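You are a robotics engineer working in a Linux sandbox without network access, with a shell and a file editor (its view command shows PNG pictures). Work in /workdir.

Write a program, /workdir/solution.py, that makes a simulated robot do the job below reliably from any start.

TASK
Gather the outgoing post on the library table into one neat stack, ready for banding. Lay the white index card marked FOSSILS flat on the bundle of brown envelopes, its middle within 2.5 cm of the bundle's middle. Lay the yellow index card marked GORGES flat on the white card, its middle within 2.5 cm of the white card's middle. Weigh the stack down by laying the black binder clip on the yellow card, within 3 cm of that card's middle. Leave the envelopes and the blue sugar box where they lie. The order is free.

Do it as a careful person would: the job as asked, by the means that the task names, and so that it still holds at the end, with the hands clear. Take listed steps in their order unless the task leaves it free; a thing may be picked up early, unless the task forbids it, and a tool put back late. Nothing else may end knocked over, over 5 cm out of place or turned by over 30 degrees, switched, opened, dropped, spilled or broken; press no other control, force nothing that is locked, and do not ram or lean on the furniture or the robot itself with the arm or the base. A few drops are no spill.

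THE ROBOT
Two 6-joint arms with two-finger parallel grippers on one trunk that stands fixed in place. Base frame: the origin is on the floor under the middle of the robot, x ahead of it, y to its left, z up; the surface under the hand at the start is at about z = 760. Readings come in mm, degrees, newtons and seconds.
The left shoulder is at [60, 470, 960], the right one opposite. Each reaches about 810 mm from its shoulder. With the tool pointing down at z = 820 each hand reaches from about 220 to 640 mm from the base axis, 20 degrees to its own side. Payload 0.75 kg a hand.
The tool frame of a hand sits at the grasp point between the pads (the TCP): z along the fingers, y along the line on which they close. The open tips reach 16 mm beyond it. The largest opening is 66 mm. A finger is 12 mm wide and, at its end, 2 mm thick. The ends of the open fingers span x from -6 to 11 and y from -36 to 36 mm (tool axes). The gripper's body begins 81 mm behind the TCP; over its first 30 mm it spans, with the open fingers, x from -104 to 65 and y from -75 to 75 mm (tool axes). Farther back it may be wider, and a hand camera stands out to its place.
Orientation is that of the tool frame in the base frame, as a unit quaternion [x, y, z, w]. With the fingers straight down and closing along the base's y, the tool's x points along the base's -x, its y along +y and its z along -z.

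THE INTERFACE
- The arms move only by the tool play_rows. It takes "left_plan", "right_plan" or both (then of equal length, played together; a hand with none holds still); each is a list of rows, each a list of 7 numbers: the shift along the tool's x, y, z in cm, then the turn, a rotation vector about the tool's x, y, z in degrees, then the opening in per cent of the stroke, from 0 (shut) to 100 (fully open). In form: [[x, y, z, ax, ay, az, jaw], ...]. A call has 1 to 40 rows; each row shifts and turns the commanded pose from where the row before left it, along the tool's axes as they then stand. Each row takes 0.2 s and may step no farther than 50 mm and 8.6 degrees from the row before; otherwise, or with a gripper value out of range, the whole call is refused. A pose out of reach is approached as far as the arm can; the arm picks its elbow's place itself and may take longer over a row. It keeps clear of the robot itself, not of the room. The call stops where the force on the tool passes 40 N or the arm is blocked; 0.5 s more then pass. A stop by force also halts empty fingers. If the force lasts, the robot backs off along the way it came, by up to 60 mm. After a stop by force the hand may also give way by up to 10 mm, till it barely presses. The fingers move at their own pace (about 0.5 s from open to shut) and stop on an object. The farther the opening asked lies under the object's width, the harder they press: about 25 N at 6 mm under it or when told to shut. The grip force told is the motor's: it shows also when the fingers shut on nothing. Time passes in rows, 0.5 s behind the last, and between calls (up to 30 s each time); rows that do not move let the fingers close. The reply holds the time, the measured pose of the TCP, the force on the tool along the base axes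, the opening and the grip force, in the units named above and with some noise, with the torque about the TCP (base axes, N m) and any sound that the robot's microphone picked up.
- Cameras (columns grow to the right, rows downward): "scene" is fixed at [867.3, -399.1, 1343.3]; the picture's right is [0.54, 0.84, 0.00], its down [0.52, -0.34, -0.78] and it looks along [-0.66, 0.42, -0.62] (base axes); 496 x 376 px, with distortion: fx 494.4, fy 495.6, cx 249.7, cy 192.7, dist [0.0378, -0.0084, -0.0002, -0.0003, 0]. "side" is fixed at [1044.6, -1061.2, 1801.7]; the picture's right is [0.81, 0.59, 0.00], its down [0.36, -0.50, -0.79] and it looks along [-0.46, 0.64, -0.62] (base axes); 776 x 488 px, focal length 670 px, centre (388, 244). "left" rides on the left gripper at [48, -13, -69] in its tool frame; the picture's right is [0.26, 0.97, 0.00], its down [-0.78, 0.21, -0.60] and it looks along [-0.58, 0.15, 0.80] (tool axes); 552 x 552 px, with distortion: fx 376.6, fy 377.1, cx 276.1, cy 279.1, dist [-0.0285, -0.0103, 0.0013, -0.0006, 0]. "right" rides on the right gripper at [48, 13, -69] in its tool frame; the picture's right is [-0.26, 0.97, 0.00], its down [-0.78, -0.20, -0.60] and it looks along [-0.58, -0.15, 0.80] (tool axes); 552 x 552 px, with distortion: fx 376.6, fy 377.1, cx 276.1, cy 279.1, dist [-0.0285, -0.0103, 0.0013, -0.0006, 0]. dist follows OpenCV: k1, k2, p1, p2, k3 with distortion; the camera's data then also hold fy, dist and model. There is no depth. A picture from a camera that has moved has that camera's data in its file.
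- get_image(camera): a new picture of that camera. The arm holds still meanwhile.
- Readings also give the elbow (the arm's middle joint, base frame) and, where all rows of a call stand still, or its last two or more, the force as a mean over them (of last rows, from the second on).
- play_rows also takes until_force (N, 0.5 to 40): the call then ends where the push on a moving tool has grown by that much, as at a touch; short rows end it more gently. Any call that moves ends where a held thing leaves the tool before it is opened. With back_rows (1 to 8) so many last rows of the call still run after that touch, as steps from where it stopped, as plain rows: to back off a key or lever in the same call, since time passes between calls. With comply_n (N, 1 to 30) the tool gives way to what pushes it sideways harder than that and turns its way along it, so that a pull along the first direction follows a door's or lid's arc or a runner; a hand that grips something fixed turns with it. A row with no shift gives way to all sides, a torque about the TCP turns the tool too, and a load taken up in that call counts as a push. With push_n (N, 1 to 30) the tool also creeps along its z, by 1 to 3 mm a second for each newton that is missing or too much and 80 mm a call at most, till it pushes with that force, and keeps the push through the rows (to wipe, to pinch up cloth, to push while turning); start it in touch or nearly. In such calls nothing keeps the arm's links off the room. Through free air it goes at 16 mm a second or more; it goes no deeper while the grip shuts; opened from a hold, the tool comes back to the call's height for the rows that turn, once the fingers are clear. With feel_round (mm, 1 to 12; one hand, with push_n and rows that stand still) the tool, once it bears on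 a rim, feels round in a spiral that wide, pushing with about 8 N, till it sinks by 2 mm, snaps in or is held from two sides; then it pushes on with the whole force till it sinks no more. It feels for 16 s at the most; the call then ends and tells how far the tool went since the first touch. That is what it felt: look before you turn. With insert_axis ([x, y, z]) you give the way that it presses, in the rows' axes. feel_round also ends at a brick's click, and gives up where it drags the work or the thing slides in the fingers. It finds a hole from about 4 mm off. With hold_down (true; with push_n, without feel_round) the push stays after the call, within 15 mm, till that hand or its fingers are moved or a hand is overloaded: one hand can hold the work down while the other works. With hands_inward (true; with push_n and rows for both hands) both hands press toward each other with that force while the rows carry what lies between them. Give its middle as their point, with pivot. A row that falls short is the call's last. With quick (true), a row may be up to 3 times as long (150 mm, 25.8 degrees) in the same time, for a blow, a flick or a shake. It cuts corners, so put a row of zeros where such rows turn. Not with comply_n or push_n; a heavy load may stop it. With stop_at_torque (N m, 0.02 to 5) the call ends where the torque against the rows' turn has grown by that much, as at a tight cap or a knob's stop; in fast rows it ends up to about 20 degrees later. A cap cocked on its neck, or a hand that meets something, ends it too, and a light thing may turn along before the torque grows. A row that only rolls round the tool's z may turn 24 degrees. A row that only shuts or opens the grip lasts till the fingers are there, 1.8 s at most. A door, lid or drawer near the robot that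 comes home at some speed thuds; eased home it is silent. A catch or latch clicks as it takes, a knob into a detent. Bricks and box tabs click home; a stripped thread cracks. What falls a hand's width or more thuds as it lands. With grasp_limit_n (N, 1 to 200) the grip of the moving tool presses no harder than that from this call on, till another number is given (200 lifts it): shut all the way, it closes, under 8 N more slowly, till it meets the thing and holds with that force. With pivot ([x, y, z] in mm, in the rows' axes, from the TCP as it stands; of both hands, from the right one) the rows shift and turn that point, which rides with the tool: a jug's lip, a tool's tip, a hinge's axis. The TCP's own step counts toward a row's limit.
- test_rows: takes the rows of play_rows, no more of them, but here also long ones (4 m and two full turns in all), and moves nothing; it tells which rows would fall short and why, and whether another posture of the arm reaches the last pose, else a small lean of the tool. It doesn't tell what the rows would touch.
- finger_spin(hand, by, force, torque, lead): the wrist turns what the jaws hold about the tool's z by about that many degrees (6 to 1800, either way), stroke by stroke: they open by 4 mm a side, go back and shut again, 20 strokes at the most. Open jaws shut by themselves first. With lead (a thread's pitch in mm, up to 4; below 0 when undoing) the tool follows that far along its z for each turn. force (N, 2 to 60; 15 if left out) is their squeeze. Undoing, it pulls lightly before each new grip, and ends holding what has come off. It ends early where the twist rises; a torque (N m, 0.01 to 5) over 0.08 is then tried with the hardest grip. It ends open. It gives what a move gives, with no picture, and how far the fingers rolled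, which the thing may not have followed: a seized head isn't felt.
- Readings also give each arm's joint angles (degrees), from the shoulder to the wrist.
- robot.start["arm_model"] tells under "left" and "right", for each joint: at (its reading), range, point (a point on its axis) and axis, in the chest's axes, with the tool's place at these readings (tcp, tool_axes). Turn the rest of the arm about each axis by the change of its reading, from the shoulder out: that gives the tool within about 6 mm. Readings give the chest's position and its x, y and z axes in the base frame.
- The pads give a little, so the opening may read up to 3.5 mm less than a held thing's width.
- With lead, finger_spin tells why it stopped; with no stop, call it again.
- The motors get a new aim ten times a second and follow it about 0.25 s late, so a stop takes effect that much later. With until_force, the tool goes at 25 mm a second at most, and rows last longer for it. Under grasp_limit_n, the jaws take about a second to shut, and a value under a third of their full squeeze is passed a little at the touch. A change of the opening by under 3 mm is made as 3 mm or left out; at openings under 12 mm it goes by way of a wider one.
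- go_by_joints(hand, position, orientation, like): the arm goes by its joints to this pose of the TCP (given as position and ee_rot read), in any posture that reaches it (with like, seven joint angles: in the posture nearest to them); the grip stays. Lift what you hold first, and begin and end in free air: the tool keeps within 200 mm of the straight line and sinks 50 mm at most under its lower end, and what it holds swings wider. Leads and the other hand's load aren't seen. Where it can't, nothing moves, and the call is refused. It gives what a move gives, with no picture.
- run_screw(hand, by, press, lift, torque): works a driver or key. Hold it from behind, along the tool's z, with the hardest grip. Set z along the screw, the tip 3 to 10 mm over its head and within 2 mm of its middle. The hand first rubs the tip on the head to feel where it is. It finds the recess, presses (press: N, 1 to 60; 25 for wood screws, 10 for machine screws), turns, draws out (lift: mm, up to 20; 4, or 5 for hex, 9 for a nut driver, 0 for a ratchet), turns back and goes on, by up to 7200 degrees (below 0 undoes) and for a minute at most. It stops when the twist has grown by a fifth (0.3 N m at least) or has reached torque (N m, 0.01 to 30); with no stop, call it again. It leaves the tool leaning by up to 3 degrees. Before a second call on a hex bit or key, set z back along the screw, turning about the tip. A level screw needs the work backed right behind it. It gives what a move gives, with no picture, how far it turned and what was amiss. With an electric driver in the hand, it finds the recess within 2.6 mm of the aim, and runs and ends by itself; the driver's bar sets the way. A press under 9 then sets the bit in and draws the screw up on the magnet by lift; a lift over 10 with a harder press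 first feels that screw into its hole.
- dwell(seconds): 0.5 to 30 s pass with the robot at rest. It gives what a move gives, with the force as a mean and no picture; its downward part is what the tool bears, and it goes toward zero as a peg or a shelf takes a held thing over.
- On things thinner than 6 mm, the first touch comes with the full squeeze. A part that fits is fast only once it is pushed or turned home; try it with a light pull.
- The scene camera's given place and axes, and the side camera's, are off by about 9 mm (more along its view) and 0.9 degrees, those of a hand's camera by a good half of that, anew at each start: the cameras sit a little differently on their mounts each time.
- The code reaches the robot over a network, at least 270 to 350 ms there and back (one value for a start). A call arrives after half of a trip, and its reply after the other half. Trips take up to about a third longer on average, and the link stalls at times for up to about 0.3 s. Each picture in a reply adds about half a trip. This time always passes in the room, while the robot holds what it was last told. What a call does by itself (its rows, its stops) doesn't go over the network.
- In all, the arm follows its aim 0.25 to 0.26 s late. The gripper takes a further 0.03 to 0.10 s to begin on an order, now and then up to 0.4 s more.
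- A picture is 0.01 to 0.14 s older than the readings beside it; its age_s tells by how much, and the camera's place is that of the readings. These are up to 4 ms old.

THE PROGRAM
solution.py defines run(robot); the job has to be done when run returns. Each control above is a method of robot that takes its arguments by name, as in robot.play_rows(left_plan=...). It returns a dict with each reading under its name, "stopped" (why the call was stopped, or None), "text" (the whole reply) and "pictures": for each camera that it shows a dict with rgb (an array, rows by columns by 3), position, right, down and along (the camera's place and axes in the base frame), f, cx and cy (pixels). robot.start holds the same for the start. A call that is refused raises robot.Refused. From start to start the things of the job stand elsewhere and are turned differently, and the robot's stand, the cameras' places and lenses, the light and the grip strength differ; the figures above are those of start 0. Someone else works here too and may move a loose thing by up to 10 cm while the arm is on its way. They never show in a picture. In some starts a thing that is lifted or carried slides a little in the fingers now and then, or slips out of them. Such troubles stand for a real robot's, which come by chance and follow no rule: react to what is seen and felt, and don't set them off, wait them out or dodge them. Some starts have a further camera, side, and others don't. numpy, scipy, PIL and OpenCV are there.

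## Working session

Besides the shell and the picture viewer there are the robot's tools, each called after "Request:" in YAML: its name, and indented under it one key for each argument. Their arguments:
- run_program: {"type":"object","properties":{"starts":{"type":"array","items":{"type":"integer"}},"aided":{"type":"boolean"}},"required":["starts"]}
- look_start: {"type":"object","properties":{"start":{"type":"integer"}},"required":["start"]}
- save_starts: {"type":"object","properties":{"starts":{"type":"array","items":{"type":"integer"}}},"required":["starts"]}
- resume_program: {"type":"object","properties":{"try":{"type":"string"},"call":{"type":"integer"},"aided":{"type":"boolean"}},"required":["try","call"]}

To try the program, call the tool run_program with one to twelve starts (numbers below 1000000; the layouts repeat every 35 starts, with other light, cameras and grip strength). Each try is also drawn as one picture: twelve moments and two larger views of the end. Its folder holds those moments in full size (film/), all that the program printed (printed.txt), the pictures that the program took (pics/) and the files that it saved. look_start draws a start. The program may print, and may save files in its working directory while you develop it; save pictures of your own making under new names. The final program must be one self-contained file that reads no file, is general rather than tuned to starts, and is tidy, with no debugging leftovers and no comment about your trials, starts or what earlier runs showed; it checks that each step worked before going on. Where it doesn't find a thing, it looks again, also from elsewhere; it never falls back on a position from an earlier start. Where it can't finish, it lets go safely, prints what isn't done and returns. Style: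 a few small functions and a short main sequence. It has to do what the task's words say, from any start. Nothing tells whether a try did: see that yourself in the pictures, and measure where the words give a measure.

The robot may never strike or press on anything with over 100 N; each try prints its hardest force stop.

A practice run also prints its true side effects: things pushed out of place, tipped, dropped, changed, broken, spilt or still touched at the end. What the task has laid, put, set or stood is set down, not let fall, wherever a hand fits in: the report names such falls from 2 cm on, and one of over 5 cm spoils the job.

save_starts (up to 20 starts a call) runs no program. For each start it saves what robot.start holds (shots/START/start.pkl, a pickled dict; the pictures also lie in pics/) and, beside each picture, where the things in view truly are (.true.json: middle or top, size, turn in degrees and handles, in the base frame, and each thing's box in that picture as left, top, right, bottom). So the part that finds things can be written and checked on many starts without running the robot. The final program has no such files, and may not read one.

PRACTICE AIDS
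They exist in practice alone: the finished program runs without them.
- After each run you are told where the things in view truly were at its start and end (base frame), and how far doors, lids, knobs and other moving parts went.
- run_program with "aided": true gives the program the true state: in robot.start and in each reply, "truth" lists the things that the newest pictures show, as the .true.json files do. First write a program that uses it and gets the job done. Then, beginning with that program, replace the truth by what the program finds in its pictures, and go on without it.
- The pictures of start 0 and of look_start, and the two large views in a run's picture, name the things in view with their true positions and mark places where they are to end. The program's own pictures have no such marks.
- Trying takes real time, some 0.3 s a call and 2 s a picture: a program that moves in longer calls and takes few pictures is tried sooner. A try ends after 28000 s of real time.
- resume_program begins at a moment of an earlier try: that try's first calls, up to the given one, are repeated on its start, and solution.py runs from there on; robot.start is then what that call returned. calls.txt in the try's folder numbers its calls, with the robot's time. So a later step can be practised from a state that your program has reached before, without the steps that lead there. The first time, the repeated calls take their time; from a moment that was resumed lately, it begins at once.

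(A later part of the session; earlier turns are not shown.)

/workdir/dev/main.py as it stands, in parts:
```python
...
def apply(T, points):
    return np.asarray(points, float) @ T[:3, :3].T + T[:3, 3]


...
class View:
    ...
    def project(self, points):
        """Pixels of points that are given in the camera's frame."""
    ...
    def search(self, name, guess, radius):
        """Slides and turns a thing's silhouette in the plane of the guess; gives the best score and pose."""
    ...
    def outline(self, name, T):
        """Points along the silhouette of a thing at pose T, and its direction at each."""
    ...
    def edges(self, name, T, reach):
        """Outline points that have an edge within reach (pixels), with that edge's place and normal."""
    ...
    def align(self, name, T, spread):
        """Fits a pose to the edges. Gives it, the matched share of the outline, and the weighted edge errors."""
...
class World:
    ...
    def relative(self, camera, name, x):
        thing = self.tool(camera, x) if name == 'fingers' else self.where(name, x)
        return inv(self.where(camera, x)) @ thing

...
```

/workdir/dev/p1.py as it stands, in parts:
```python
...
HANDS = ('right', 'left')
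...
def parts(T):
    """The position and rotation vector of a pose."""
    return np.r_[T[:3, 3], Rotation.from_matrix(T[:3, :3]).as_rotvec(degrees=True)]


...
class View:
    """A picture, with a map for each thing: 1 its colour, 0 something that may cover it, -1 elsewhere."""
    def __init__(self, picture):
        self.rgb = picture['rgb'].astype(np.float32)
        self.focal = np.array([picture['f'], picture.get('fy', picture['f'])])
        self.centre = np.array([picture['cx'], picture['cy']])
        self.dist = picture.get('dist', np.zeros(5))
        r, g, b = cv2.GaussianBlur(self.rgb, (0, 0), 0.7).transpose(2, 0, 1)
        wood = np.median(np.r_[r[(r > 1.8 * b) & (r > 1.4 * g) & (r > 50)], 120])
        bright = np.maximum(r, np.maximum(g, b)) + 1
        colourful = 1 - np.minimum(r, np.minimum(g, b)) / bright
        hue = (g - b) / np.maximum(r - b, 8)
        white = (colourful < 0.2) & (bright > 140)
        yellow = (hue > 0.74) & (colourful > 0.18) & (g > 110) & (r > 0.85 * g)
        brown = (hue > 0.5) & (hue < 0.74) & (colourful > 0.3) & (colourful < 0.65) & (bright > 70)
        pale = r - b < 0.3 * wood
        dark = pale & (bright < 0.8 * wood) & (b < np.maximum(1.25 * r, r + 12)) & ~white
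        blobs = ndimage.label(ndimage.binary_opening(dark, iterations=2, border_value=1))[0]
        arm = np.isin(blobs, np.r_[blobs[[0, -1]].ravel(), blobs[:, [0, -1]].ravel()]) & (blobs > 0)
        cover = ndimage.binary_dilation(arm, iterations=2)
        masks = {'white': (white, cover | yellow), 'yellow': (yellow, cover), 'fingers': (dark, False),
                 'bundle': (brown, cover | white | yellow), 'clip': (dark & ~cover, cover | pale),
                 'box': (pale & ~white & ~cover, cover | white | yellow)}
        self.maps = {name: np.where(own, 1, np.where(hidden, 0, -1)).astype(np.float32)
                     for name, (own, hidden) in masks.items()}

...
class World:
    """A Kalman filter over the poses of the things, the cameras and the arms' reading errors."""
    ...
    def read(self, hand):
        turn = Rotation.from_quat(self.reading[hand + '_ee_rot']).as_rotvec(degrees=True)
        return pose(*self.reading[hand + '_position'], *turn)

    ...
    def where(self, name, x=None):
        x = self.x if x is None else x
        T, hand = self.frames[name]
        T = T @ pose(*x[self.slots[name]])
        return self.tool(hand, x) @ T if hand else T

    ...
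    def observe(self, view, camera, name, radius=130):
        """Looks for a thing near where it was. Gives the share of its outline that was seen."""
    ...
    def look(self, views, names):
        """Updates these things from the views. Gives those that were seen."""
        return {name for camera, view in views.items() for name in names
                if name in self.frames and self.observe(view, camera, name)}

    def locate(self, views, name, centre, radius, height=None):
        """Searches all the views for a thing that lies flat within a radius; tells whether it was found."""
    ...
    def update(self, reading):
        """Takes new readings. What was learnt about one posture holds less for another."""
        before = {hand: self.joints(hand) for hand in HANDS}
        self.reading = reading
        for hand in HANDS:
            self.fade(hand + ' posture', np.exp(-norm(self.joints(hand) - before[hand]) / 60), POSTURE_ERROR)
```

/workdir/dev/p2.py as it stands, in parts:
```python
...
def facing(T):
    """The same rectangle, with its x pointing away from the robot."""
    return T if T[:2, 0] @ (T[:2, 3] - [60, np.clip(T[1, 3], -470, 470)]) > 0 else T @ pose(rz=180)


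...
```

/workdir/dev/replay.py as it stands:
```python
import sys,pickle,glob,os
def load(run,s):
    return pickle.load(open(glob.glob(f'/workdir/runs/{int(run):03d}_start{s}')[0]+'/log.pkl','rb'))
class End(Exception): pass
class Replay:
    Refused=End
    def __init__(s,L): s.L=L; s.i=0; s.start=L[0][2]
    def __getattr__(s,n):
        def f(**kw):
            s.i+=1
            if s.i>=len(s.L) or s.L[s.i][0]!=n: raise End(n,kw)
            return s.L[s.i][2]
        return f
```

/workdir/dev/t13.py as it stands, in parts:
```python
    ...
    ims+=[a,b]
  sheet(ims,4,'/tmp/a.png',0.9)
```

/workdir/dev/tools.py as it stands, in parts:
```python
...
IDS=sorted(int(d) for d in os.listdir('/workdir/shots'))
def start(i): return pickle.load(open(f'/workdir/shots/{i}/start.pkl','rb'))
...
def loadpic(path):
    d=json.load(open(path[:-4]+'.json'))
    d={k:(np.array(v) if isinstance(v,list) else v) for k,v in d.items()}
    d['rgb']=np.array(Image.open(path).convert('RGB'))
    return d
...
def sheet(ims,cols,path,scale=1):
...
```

```bash
cd /workdir; ls runs/010_start25 runs/010_start25/pics runs/010_start2/pics; cat runs/010_start25/dbg.txt | cut -c1-200 | head -50; cat runs/010_start2/dbg.txt | cut -c1-200 | head -70
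```

```text
runs/010_start2/pics:
000_left.json
000_left.png
000_right.json
000_right.png
000_scene.json
000_scene.png
000_side.json
000_side.png
004_right.json
004_right.png
007_right.json
007_right.png
015_scene.json
015_scene.png
016_side.json
016_side.png
017_left.json
017_left.png
022_scene.json
022_scene.png
023_side.json
023_side.png
024_left.json
024_left.png
034_right.json
034_right.png
035_scene.json
035_scene.png
037_right.json
037_right.png
039_right.json
039_right.png

runs/010_start25:
calls.txt
dbg.txt
film
film.png
log.pkl
pics
printed.txt
solution.py

runs/010_start25/pics:
000_left.json
000_left.png
000_right.json
000_right.png
000_scene.json
000_scene.png
000_side.json
000_side.png
004_right.json
004_right.png
008_right.json
008_right.png
016_scene.json
016_scene.png
017_side.json
017_side.png
      TRUE index card [364  95 815] 0 tilt 0
      TRUE bundle of envelopes [ 341 -177  767] -121 tilt 0
      TRUE index card [364   5 815] 0 tilt 0
      TRUE binder clip [253  42 768] 36 tilt 0
      TRUE sugar box [377  60 787] -90 tilt 0
  look#0 si.ye9 sc.ye9 ri.ye0 le.ye6 | ye(362,11,816;-1) | dTCP l[ 8.9  5.6 -5. ]
  look#0 si.wh8 sc.wh8 ri.wh0 le.wh7 | wh(369,102,816;-1) | dTCP l[-1.   0.1  2. ]
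  look#0 si.bu9 sc.bu9 ri.bu6 le.bu0 | bu(339,-172,774;59) | dTCP r[-6.  -3.7  5.7] l[-1.6 -1.8  0.2]
  look#0 si.bo5 sc.bo0 ri.bo0 le.bo3 | bo(377,62,814;-3) | dTCP
  travel#1 left [ 301.4  401.2 1077.2] err[ 1.4  1.2 -2.8  0.3  0.5 -0. ] q[ -15  -21  118   42   93 -105]
  travel#2 right [296.   82.4 899.7] err[ 1.  -0.6 -4.  -0.3  0.3 -0.1] q[ 75  31  91 108 -27  22]
  look#3 ri.ye9 ri.wh7 ri.bo0 ri.bu0 | ye(359,4,816;-0) wh(360,94,815;-1) bo(371,55,814;-3) bu(334,-178,774;59) | dTCP r[ 6.4  0.5 -5. ] l[ 0.2 -3.7  1.1]
  reach#5 right [301.6  92.  838.1] err[-1.5  1.2 -0.4  0.2 -0.2  0.4] q[ 75  39  91  88 -25  42]
  look#6 ri.ye5 ri.wh3 ri.bo0 ri.bu0 | ye(359,4,816;-0) wh(360,94,815;-1) bo(371,55,814;-3) bu(334,-178,774;59) | dTCP
  reach#7 right [324.9  99.  827.9] err[-0.1 -0.  -0.6 -0.1  0.3 -0.1] q[ 73  42  86  91 -24  38]
      TRUE index card [378  96 836] -1 tilt 22
      TRUE index card [381  96 842] -1 tilt 21
  grip#9 right 0 gap 0.4 at [308.8  94.6 867.6]
      TRUE index card [390  96 815] -1 tilt 0
   STOPPED 10 stopped in row 4 (right hand): the held thing left the tool; the commanded pose is now the measured one
   TEXT 10 stopped in row 4 (right hand): the held thing left the tool; the commanded pose is now the measured one
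  grip#11 right 100 gap 65.9 at [305.8  95.1 906.7]
  look#13 sc.bu8 sc.bo0 sc.wh6! sc.ye9 si.bu9 si.bo0 si.wh8 si.ye9 | bu(333,-178,774;59) bo(371,55,814;-3) wh(385,94,815;-2) ye(359,4,816;-0) | dTCP
cpu 10
      TRUE index card [420 172 815] 0 tilt 0
      TRUE bundle of envelopes [ 369 -114  767] -8 tilt 0
      TRUE index card [420  82 815] 0 tilt 0
      TRUE binder clip [318   9 768] -168 tilt 0
      TRUE sugar box [433 137 787] -90 tilt 0
  look#0 si.ye9 sc.ye9 ri.ye0 le.ye0 | ye(419,83,816;-0) | dTCP
  look#0 sc.wh8 ri.wh0 le.wh0 si.wh8 | wh(419,170,816;-0) | dTCP
  look#0 si.bu9 sc.bu8 ri.bu7 le.bu0 | bu(369,-118,774;-8) | dTCP r[0.1 5.4 1.8]
  look#0 si.bo4 sc.bo0 ri.bo0 le.bo0 | bo(429,129,814;-0) | dTCP
  travel#1 left [ 300.4  401.1 1078.1] err[ 0.4  1.1 -1.9  0.4  0.5 -0. ] q[-15 -23 119  40  91 -99]
  travel#2 right [331.5 131.9 892.5] err[-0.4 -3.2 -9.  -1.   0.2  0. ] q[ 74  44  78  85 -33  34]
  look#3 ri.ye8 ri.wh5 ri.bo0 ri.bu0 | ye(422,81,816;0) wh(422,171,816;0) bo(432,133,814;0) bu(373,-115,774;-8) | dTCP r[ 3.5 -6.6 -2.3]
  reach#5 right [353.9 152.9 841.5] err[ 0.4  0.2 -0.5  0.2  0.1  0. ] q[ 72  55  68  79 -30  40]
  look#6 ri.ye6 ri.wh6 ri.bo0 ri.bu0 | ye(422,81,816;0) wh(422,171,816;-0) bo(432,133,814;0) bu(372,-114,774;-8) | dTCP
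  reach#7 right [374.  161.1 831.8] err[-1.5 -0.2 -0.2  0.2  0.4  0.3] q[ 70  59  62  81 -28  36]
      TRUE index card [426 172 838] 0 tilt 22
      TRUE index card [429 172 845] 0 tilt 20
  grip#9 right 0 gap 1.7 at [370.4 157.2 866.5]
      TRUE index card [428 172 882] 0 tilt 20
      TRUE index card [ 386 -112  867] -7 tilt 43
  travel#11 right [ 337.7 -121.1  913.3] err[ 0.2  0.6 -1.5 -0.1  0.3  0.1] q[ 58   6 131  61 -18  76]
  look#14 sc.bu8 sc.wh0 si.bu7 si.wh6 le.bu9 le.wh0 | bu(372,-114,774;-8) wh(387,-112,867;-9) | dTCP l[-3.   3.  -4.4]
      TRUE index card [ 381 -116  837] -7 tilt 42
      TRUE index card [ 383 -119  833] -8 tilt 42
      TRUE index card [ 383 -115  836] -8 tilt 42
  reach#17 right [ 334.1 -123.4  882.6] err[-0.2  0.8  0.9 -0.4  0.1 -0. ] q[ 59  11 133  49 -23  90]
  look#20 sc.bu7 sc.wh0 si.bu7 si.wh8 le.bu8 le.wh0 | bu(372,-114,774;-8) wh(384,-114,836;-9) | dTCP
      TRUE index card [ 383 -115  824] -6 tilt 42
      TRUE index card [ 383 -119  819] -8 tilt 42
      TRUE index card [ 383 -115  820] -7 tilt 42
  reach#23 right [ 333.9 -123.4  866.2] err[-0.3  1.2 -0.9 -0.2  0.   0.2] q[ 59  14 134  43 -25  96]
      TRUE index card [ 382 -115  815] -8 tilt 40
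  grip#24 right 15 gap 10.1 at [ 333.9 -123.3  866.3]
      TRUE index card [ 372 -117  775] -5 tilt 0
  look#29 ri.bu7 ri.wh9 sc.bu8 sc.wh9 | bu(373,-114,773;-8) wh(376,-115,776;-5) | dTCP r[0.4 1.4 0.9]
  travel#30 right [335.9  48.7 898. ] err[-0.1 -1.5 -3.7 -0.1  0.7 -0.2] q[ 71  31 102  64 -32  58]
  look#31 ri.ye7 ri.wh0 ri.bo0 ri.bu0 | ye(423,82,816;0) wh(376,-116,776;-5) bo(433,134,814;0) bu(373,-114,773;-8) | dTCP
  reach#32 right [353.4  63.9 841. ] err[-0.6 -0.3 -1.2 -0.2  0.1  0. ] q[ 69  42  96  56 -34  65]
  look#33 ri.ye9 ri.wh0 ri.bo0 ri.bu0 | ye(423,82,816;0) wh(376,-116,776;-5) bo(433,134,814;0) bu(373,-114,773;-8) | dTCP
  reach#34 right [375.8  74.1 830.9] err[-0.3  1.2 -1.2 -0.2 -0.  -0. ] q[ 67  45  91  55 -32  65]
      TRUE index card [428  82 839] 1 tilt 23
      TRUE index card [431  81 846] 0 tilt 20
  grip#36 right 0 gap 1.3 at [371.2  68.8 867.5]
      TRUE index card [430  81 884] 0 tilt 20
cpu 5
```

```bash
cd /workdir/dev; export OMP_NUM_THREADS=1 OPENBLAS_NUM_THREADS=1; cat > sh.py <<'EOF'
import sys; from tools import *
r=sys.argv[1].split('/'); d=glob.glob(f'/workdir/runs/{int(r[0]):03d}_'+(f'start{r[1]}' if len(r)>1 else '*'))[0]; cols=int(sys.argv[2]); sc=float(sys.argv[3])
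ims=[]
for n in sys.argv[4:]:
    for f in sorted(glob.glob(f'{d}/pics/{n}*.png')):
        im=np.array(Image.open(f).convert('RGB'))
        if im.shape[1]>560: im=im[:,112:664].copy()
        cv2.putText(im,os.path.basename(f)[:-4],(5,18),0,.6,(0,255,0),2); ims.append(im)
sheet(ims,cols,'/tmp/a.png',sc)
EOF
python3 sh.py 10/2 3 0.8 000_left 000_scene 000_side 004 007 037; cat t12.py
```

```text
import sys,time
from tools import *
from p1 import *
np.set_printoptions(suppress=True,linewidth=200,precision=1)
class R: pass
def truth(i):
    T=things(i); o={}
    for k,v in T.items():
        o[k]=pose(*v['centre'][:2],TABLE+HEIGHT[k],rz=v['yaw']+(90 if k=='box' else 0))
    o['clip']=o['clip']@pose(0,-16.5)
    return o
if __name__=='__main__':
  for i in (list(map(int,sys.argv[1:])) or IDS):
    r=R(); r.start=start(i); w=World(r); t=truth(i); out=f'{i:2d} '
    for cam in ('scene','side'):
        v=View(r.start['pictures'][cam]); C=w.where(cam)
        for n in ('yellow','white','box','bundle','clip'):
            G=inv(C)@t[n]
            sc,T=v.search(n,G,40)
            T2,sh,_=v.align(n,T,np.diag([400,400,100,1,1,25]))
            sc2,T3=v.search(n,inv(C)@pose(*(t['yellow'][:2,3]-[40,60]),TABLE+HEIGHT[n]),500)
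            far=norm((inv(T)@T3)[:2,3])>30
            out+=f'{n[:2]} {sc:.1f}/{sh:.1f}'+(f'!{sc2:.1f}' if far else '    ')+' '
        out+='| '
    print(out)
```

View /tmp/a.png

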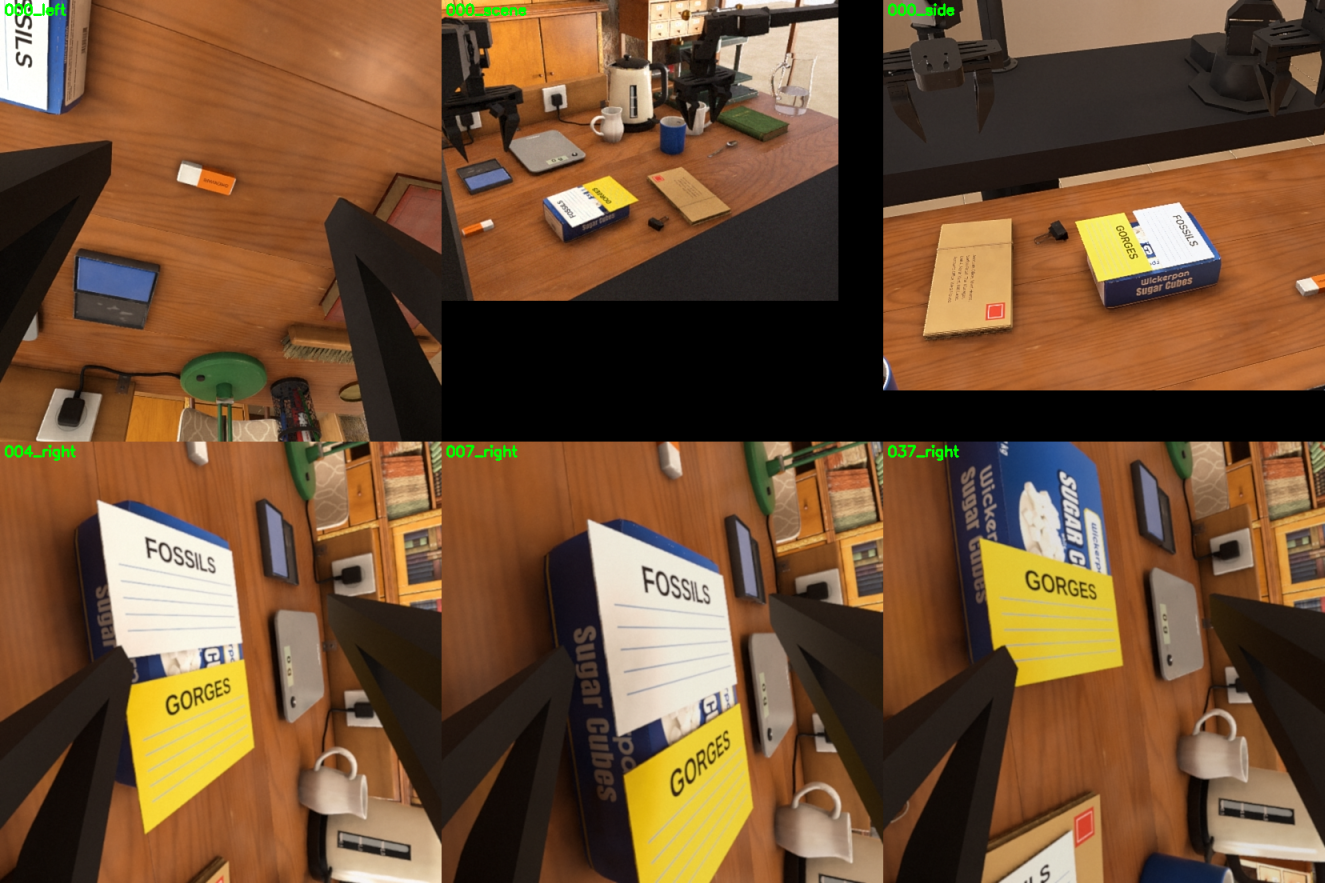

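```bash
cd /workdir/dev; export OMP_NUM_THREADS=1 OPENBLAS_NUM_THREADS=1; cat > t18.py <<'EOF'
from tools import *
exec(open('p1.py').read())
ims=[]
fs=[]
for s in (0,2,3,4,7,9,13,25):
    f=sorted(glob.glob(f'/workdir/runs/010_start{s}/pics/0*_right.png'))[2]; fs.append(f)
for f in fs:
    p=loadpic(f); v=View(p); m=v.maps['box']
    ims+= [p['rgb'],np.uint8(127*(m+1))]
sheet(ims,6,'/tmp/a.png',0.42)
EOF
python3 t18.py
```

```text
Traceback (most recent call last):
  File "/workdir/dev/t18.py", line 6, in <module>
    f=sorted(glob.glob(f'/workdir/runs/010_start{s}/pics/0*_right.png'))[2]; fs.append(f)
      ~~~~~~~~~~~~~~~~~~~~~~~~~~~~~~~~~~~~~~~~~~~~~~~~~~~~~~~~~~~~~~~~~~^^^
IndexError: list index out of range
```

View /tmp/a.png

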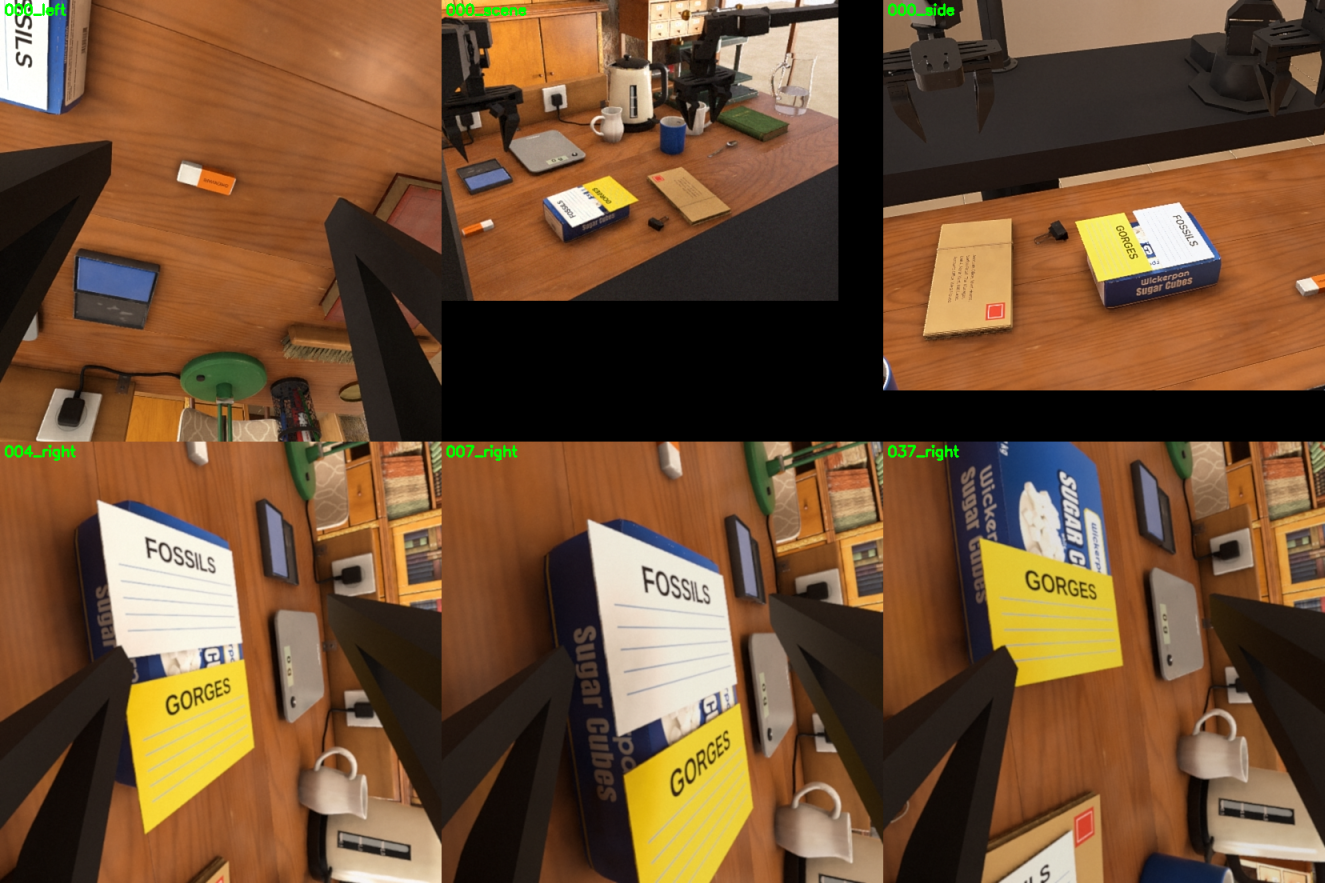

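```bash
cd /workdir/dev; export OMP_NUM_THREADS=1 OPENBLAS_NUM_THREADS=1; sed -i "s#f=sorted(glob.glob(f'/workdir/runs/010_start{s}/pics/0\*_right.png'))\[2\]#f=[g for g in sorted(glob.glob(f'/workdir/runs/010_start{s}/pics/0*.png')) if '/000_' not in g][1]#" t18.py; python3 t18.py
```

```text
(no output)
```

View /tmp/a.png

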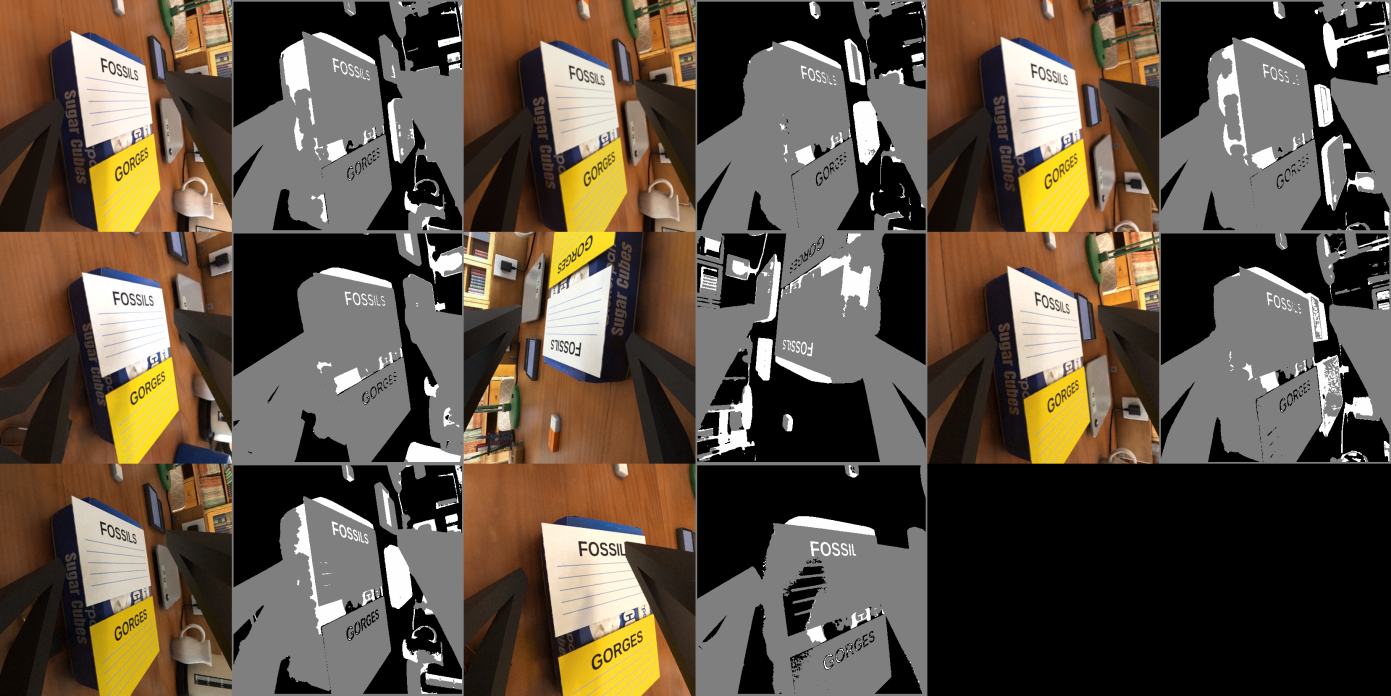

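```bash
cd /workdir/dev; export OMP_NUM_THREADS=1 OPENBLAS_NUM_THREADS=1; cp p1.py p1_v1.py; cp p2.py p2_v1.py; cp p3.py p3_v1.py
python3 - <<'EOF'
s=open('p1.py').read()
s=s.replace("""'box': (pale & ~white & ~cover, cover | white | yellow)}""","""'box': (blue, pale | white | yellow)}""")
s=s.replace("""        pale = r - b < 0.3 * wood
""","""        blue = ndimage.binary_closing((b > r) & (b > g) & ~white, iterations=3)
        pale = r - b < 0.3 * wood
""")
open('p1.py','w').write(s)
EOF
python3 t18.py
```

```text
(no output)
```

View /tmp/a.png

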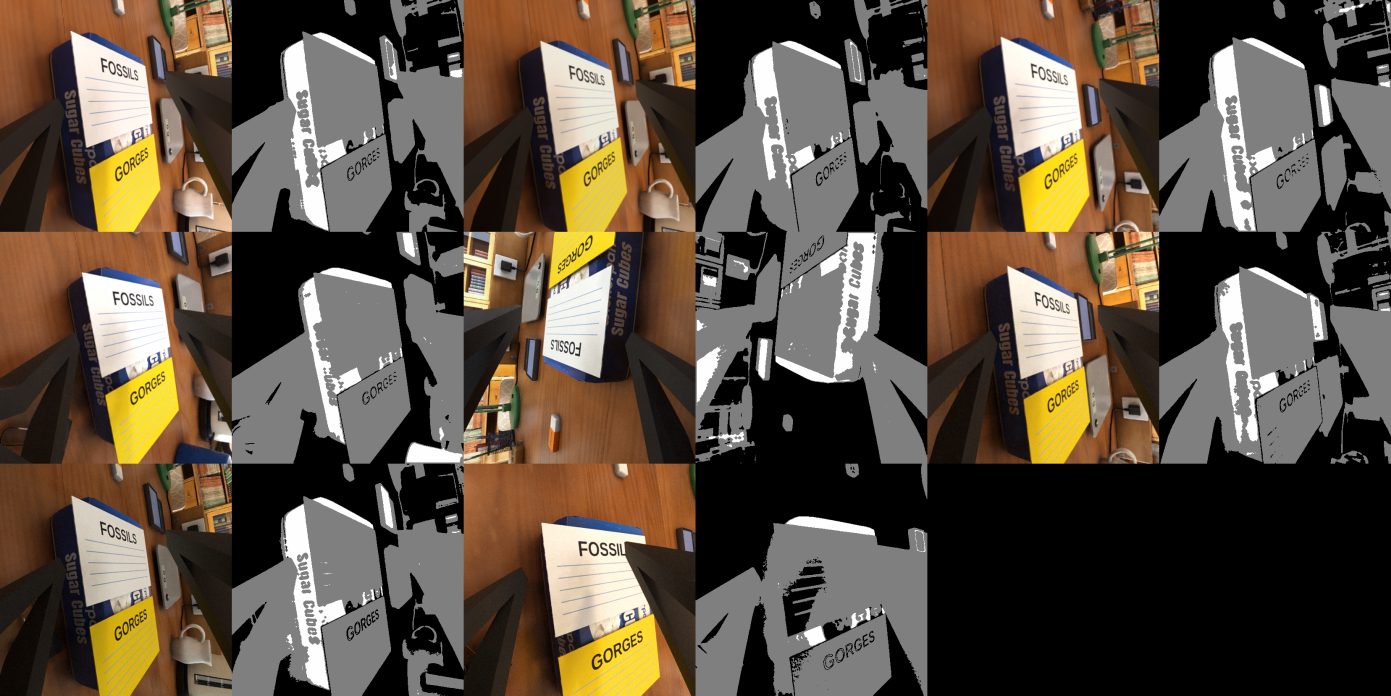

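```bash
cd /workdir/dev; export OMP_NUM_THREADS=1 OPENBLAS_NUM_THREADS=1
python3 - <<'EOF'
s=open('p1.py').read()
s=s.replace("""        blue = ndimage.binary_closing((b > r) & (b > g) & ~white, iterations=3)
        pale = r - b < 0.3 * wood
""","""        pale = r - b < 0.3 * wood
        blue = ndimage.binary_opening((b > r) & (b > g) & ~white)
        blue = ndimage.binary_dilation(blue, iterations=10, mask=pale & ~white)
""")
open('p1.py','w').write(s)
EOF
cat > t19.py <<'EOF'
from tools import *
from replay import load
exec(open('p1.py').read()+open('p2.py').read())
np.set_printoptions(suppress=True,linewidth=200,precision=1)
class R: pass
def rel(w): return parts(inv(facing(w.where('yellow')))@facing(w.where('box')))[[0,1,5]]-[13,55,0]
def begin(st):
    r=R(); r.start=st; w=World(r)
    views={c:View(p) for c,p in st['pictures'].items()}
    for h in HANDS: w.observe(views[h],h,'fingers')
    w.locate(views,'yellow',(400,-200),900)
    for n,rad in (('white',200),('bundle',450),('box',120)): w.locate(views,n,w.where('yellow')[:3,3],rad)
    return w
if __name__=='__main__':
  for s in (0,2,3,4,7,9,13,25):
    L=load(10,s); w=begin(L[0][2]); out=f'{s} {rel(w)}'; k=0
    for n,kw,rep in L[1:]:
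        if n=='get_image':
            c=kw['camera']; seen=w.look({c:View(rep['pictures'][c])},['yellow','white','box']); out+=f' {len(seen)}{rel(w)}'; k+=1
            if k==2: break
        else: w.update(rep)
    print(out)
  print([ (i,*np.round(rel(begin(start(i)))).astype(int).tolist()) for i in IDS])
EOF
python3 t19.py
```

```text
0 [-1.7 -1.3  0.5] 2[-2.1 -1.9  0.6] 2[-2.1 -2.   0.6]
2 [-2.6 -3.3 -0. ] 2[-2.5 -3.2 -0.1] 2[-2.5 -3.2 -0.1]
3 [-2.1 -3.2  0.6] 2[-2.1 -3.   0.5] 2[-2.1 -3.   0.5]
4 [-5.3 -1.   1.6] 2[-5.6 -1.3  1.8] 2[-5.6 -1.3  1.8]
7 [-3.6 -9.2 -2.8] 2[-3.5 -9.1 -2.9] 2[-3.5 -9.  -2.8]
9 [-1.6 -3.3  0. ] 2[-1.6 -3.3 -0. ] 2[-1.7 -3.3  0. ]
13 [-1.5  1.4  0.1] 2[-1.4  1.4  0.1] 2[-1.4  1.4  0. ]
25 [-1.9 -7.3 -2.5] 2[-2.2 -7.3 -2.5] 2[-2.2 -7.3 -2.4]
[(0, -2, -1, 1), (1, -3, -2, 0), (2, -3, -3, 0), (3, -2, -3, 1), (4, -5, -1, 2), (5, -4, -3, 1), (6, -6, -2, 2), (7, -4, -9, -3), (8, -3, -4, 0), (9, -2, -3, 0), (10, -3, -12, -5), (11, -1, -3, 0), (12, -3, -11, 0), (13, -2, 1, 0), (14, -1, -4, 0), (15, -5, -1, 0), (16, -4, -2, 0), (17, -2, -1, 1), (18, -4, -2, 0), (19, 0, -3, 2), (20, -4, -3, 0), (21, -4, -6, 0), (22, -3, -3, 2), (23, -2, -4, 0), (24, -5, -10, 0), (25, -2, -7, -3), (26, -3, -2, 0), (27, -3, -3, -2), (28, -2, -3, -1), (29, -2, -1, -1), (30, -4, -3, 1), (31, -3, -3, 0), (32, -3, -3, -1), (33, -4, -2, -1), (34, -4, -2, 3), (35, -2, -4, 0), (39, -3, 3, 2), (44, -1, -23, 0), (45, -10, -6, 5), (48, -3, -11, -1)]
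```

```bash
cd /workdir/dev; export OMP_NUM_THREADS=1 OPENBLAS_NUM_THREADS=1
cat > t20.py <<'EOF'
from t19 import *
ims=[]
for s in (0,2,3,4,7,9,13,25):
    L=load(10,s); w=begin(L[0][2]); out=f'{s} {rel(w)}'; k=0
    for n,kw,rep in L[1:]:
        if n=='get_image':
            c=kw['camera']; v=View(rep['pictures'][c]); seen=w.look({c:v},['yellow','white']); k+=1
            G=w.relative(c,'box',w.x); sc,T=v.search('box',G,130); eye=inv(G)[:3,3]
            T2,sh,_=v.align('box',G,np.diag([100,100,1,.1,.1,25]))
            out+=f' | sc {sc:.2f} d{parts(inv(G)@T)[[0,1,5]]} el {eye[2]/norm(eye):.2f} sh {sh:.2f} {parts(inv(G)@T2)[[0,1,5]]}'
            if k==2:
                im=v.rgb.astype(np.uint8).copy()
                for u in v.project(apply(T2,v.outline('box',T2)[0])): cv2.circle(im,tuple(np.int32(u)),2,(255,0,0),-1)
                for u in v.edges('box',T2,3)[1]: cv2.circle(im,tuple(np.int32(u)),2,(0,255,0),-1)
                ims.append(im); break
        else: w.update(rep)
    print(out)
sheet(ims,4,'/tmp/a.png',.6)
EOF
python3 t20.py
```

```text
0 [-1.7 -1.3  0.5] | sc 0.64 d[ 25.   0. -15.] el 0.59 sh 0.32 [ 2.6 -1.2 -0.8] | sc 0.46 d[ 0.  0. -5.] el 0.45 sh 0.26 [ 2.1 -1.8 -0.7]
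2 [-2.6 -3.3 -0. ] | sc 0.63 d[31.2 -6.2 -5. ] el 0.58 sh 0.27 [ 3.  -0.5 -0. ] | sc 0.47 d[ 0.  -6.2  0. ] el 0.43 sh 0.28 [ 2.2 -0.7 -0. ]
3 [-2.1 -3.2  0.6] | sc 0.63 d[31.2 -6.2 -5. ] el 0.57 sh 0.29 [ 2.6 -0.6 -0.3] | sc 0.51 d[ 87.5   6.2 -90. ] el 0.44 sh 0.27 [ 2.3 -1.  -0.5]
4 [-5.3 -1.   1.6] | sc 0.73 d[  6.2  -6.2 -10. ] el 0.66 sh 0.18 [ 1.6 -1.8 -1.5] | sc 0.43 d[ 6.2 -6.2 -5. ] el 0.51 sh 0.32 [ 6.  -2.3 -1.9]
7 [-3.6 -9.2 -2.8] | sc 0.43 d[ 0.  -6.2  5. ] el 0.61 sh 0.18 [-0.5  6.1  1.2] | sc 0.38 d[125.  25.   0.] el 0.39 sh 0.27 [1.2 4.9 1.3]
9 [-1.6 -3.3  0. ] | sc 0.59 d[106.2  50.  -80. ] el 0.62 sh 0.18 [ 1.6 -0.  -0.1] | sc 0.57 d[125.  -18.7  35. ] el 0.43 sh 0.26 [ 1.2 -0.4 -0.1]
13 [-1.5  1.4  0.1] | sc 0.63 d[31.2 -6.2 -5. ] el 0.61 sh 0.26 [ 2.  -4.9 -0.2] | sc 0.48 d[ -6.2 -12.5   0. ] el 0.45 sh 0.21 [ 5.4 -2.1 -0.1]
25 [-1.9 -7.3 -2.5] | sc 0.63 d[18.7 -0.   5. ] el 0.79 sh 0.24 [2.6 4.6 1.3] | sc 0.35 d[75.  12.5 85. ] el 0.60 sh 0.21 [2.6 4.3 1.5]
```

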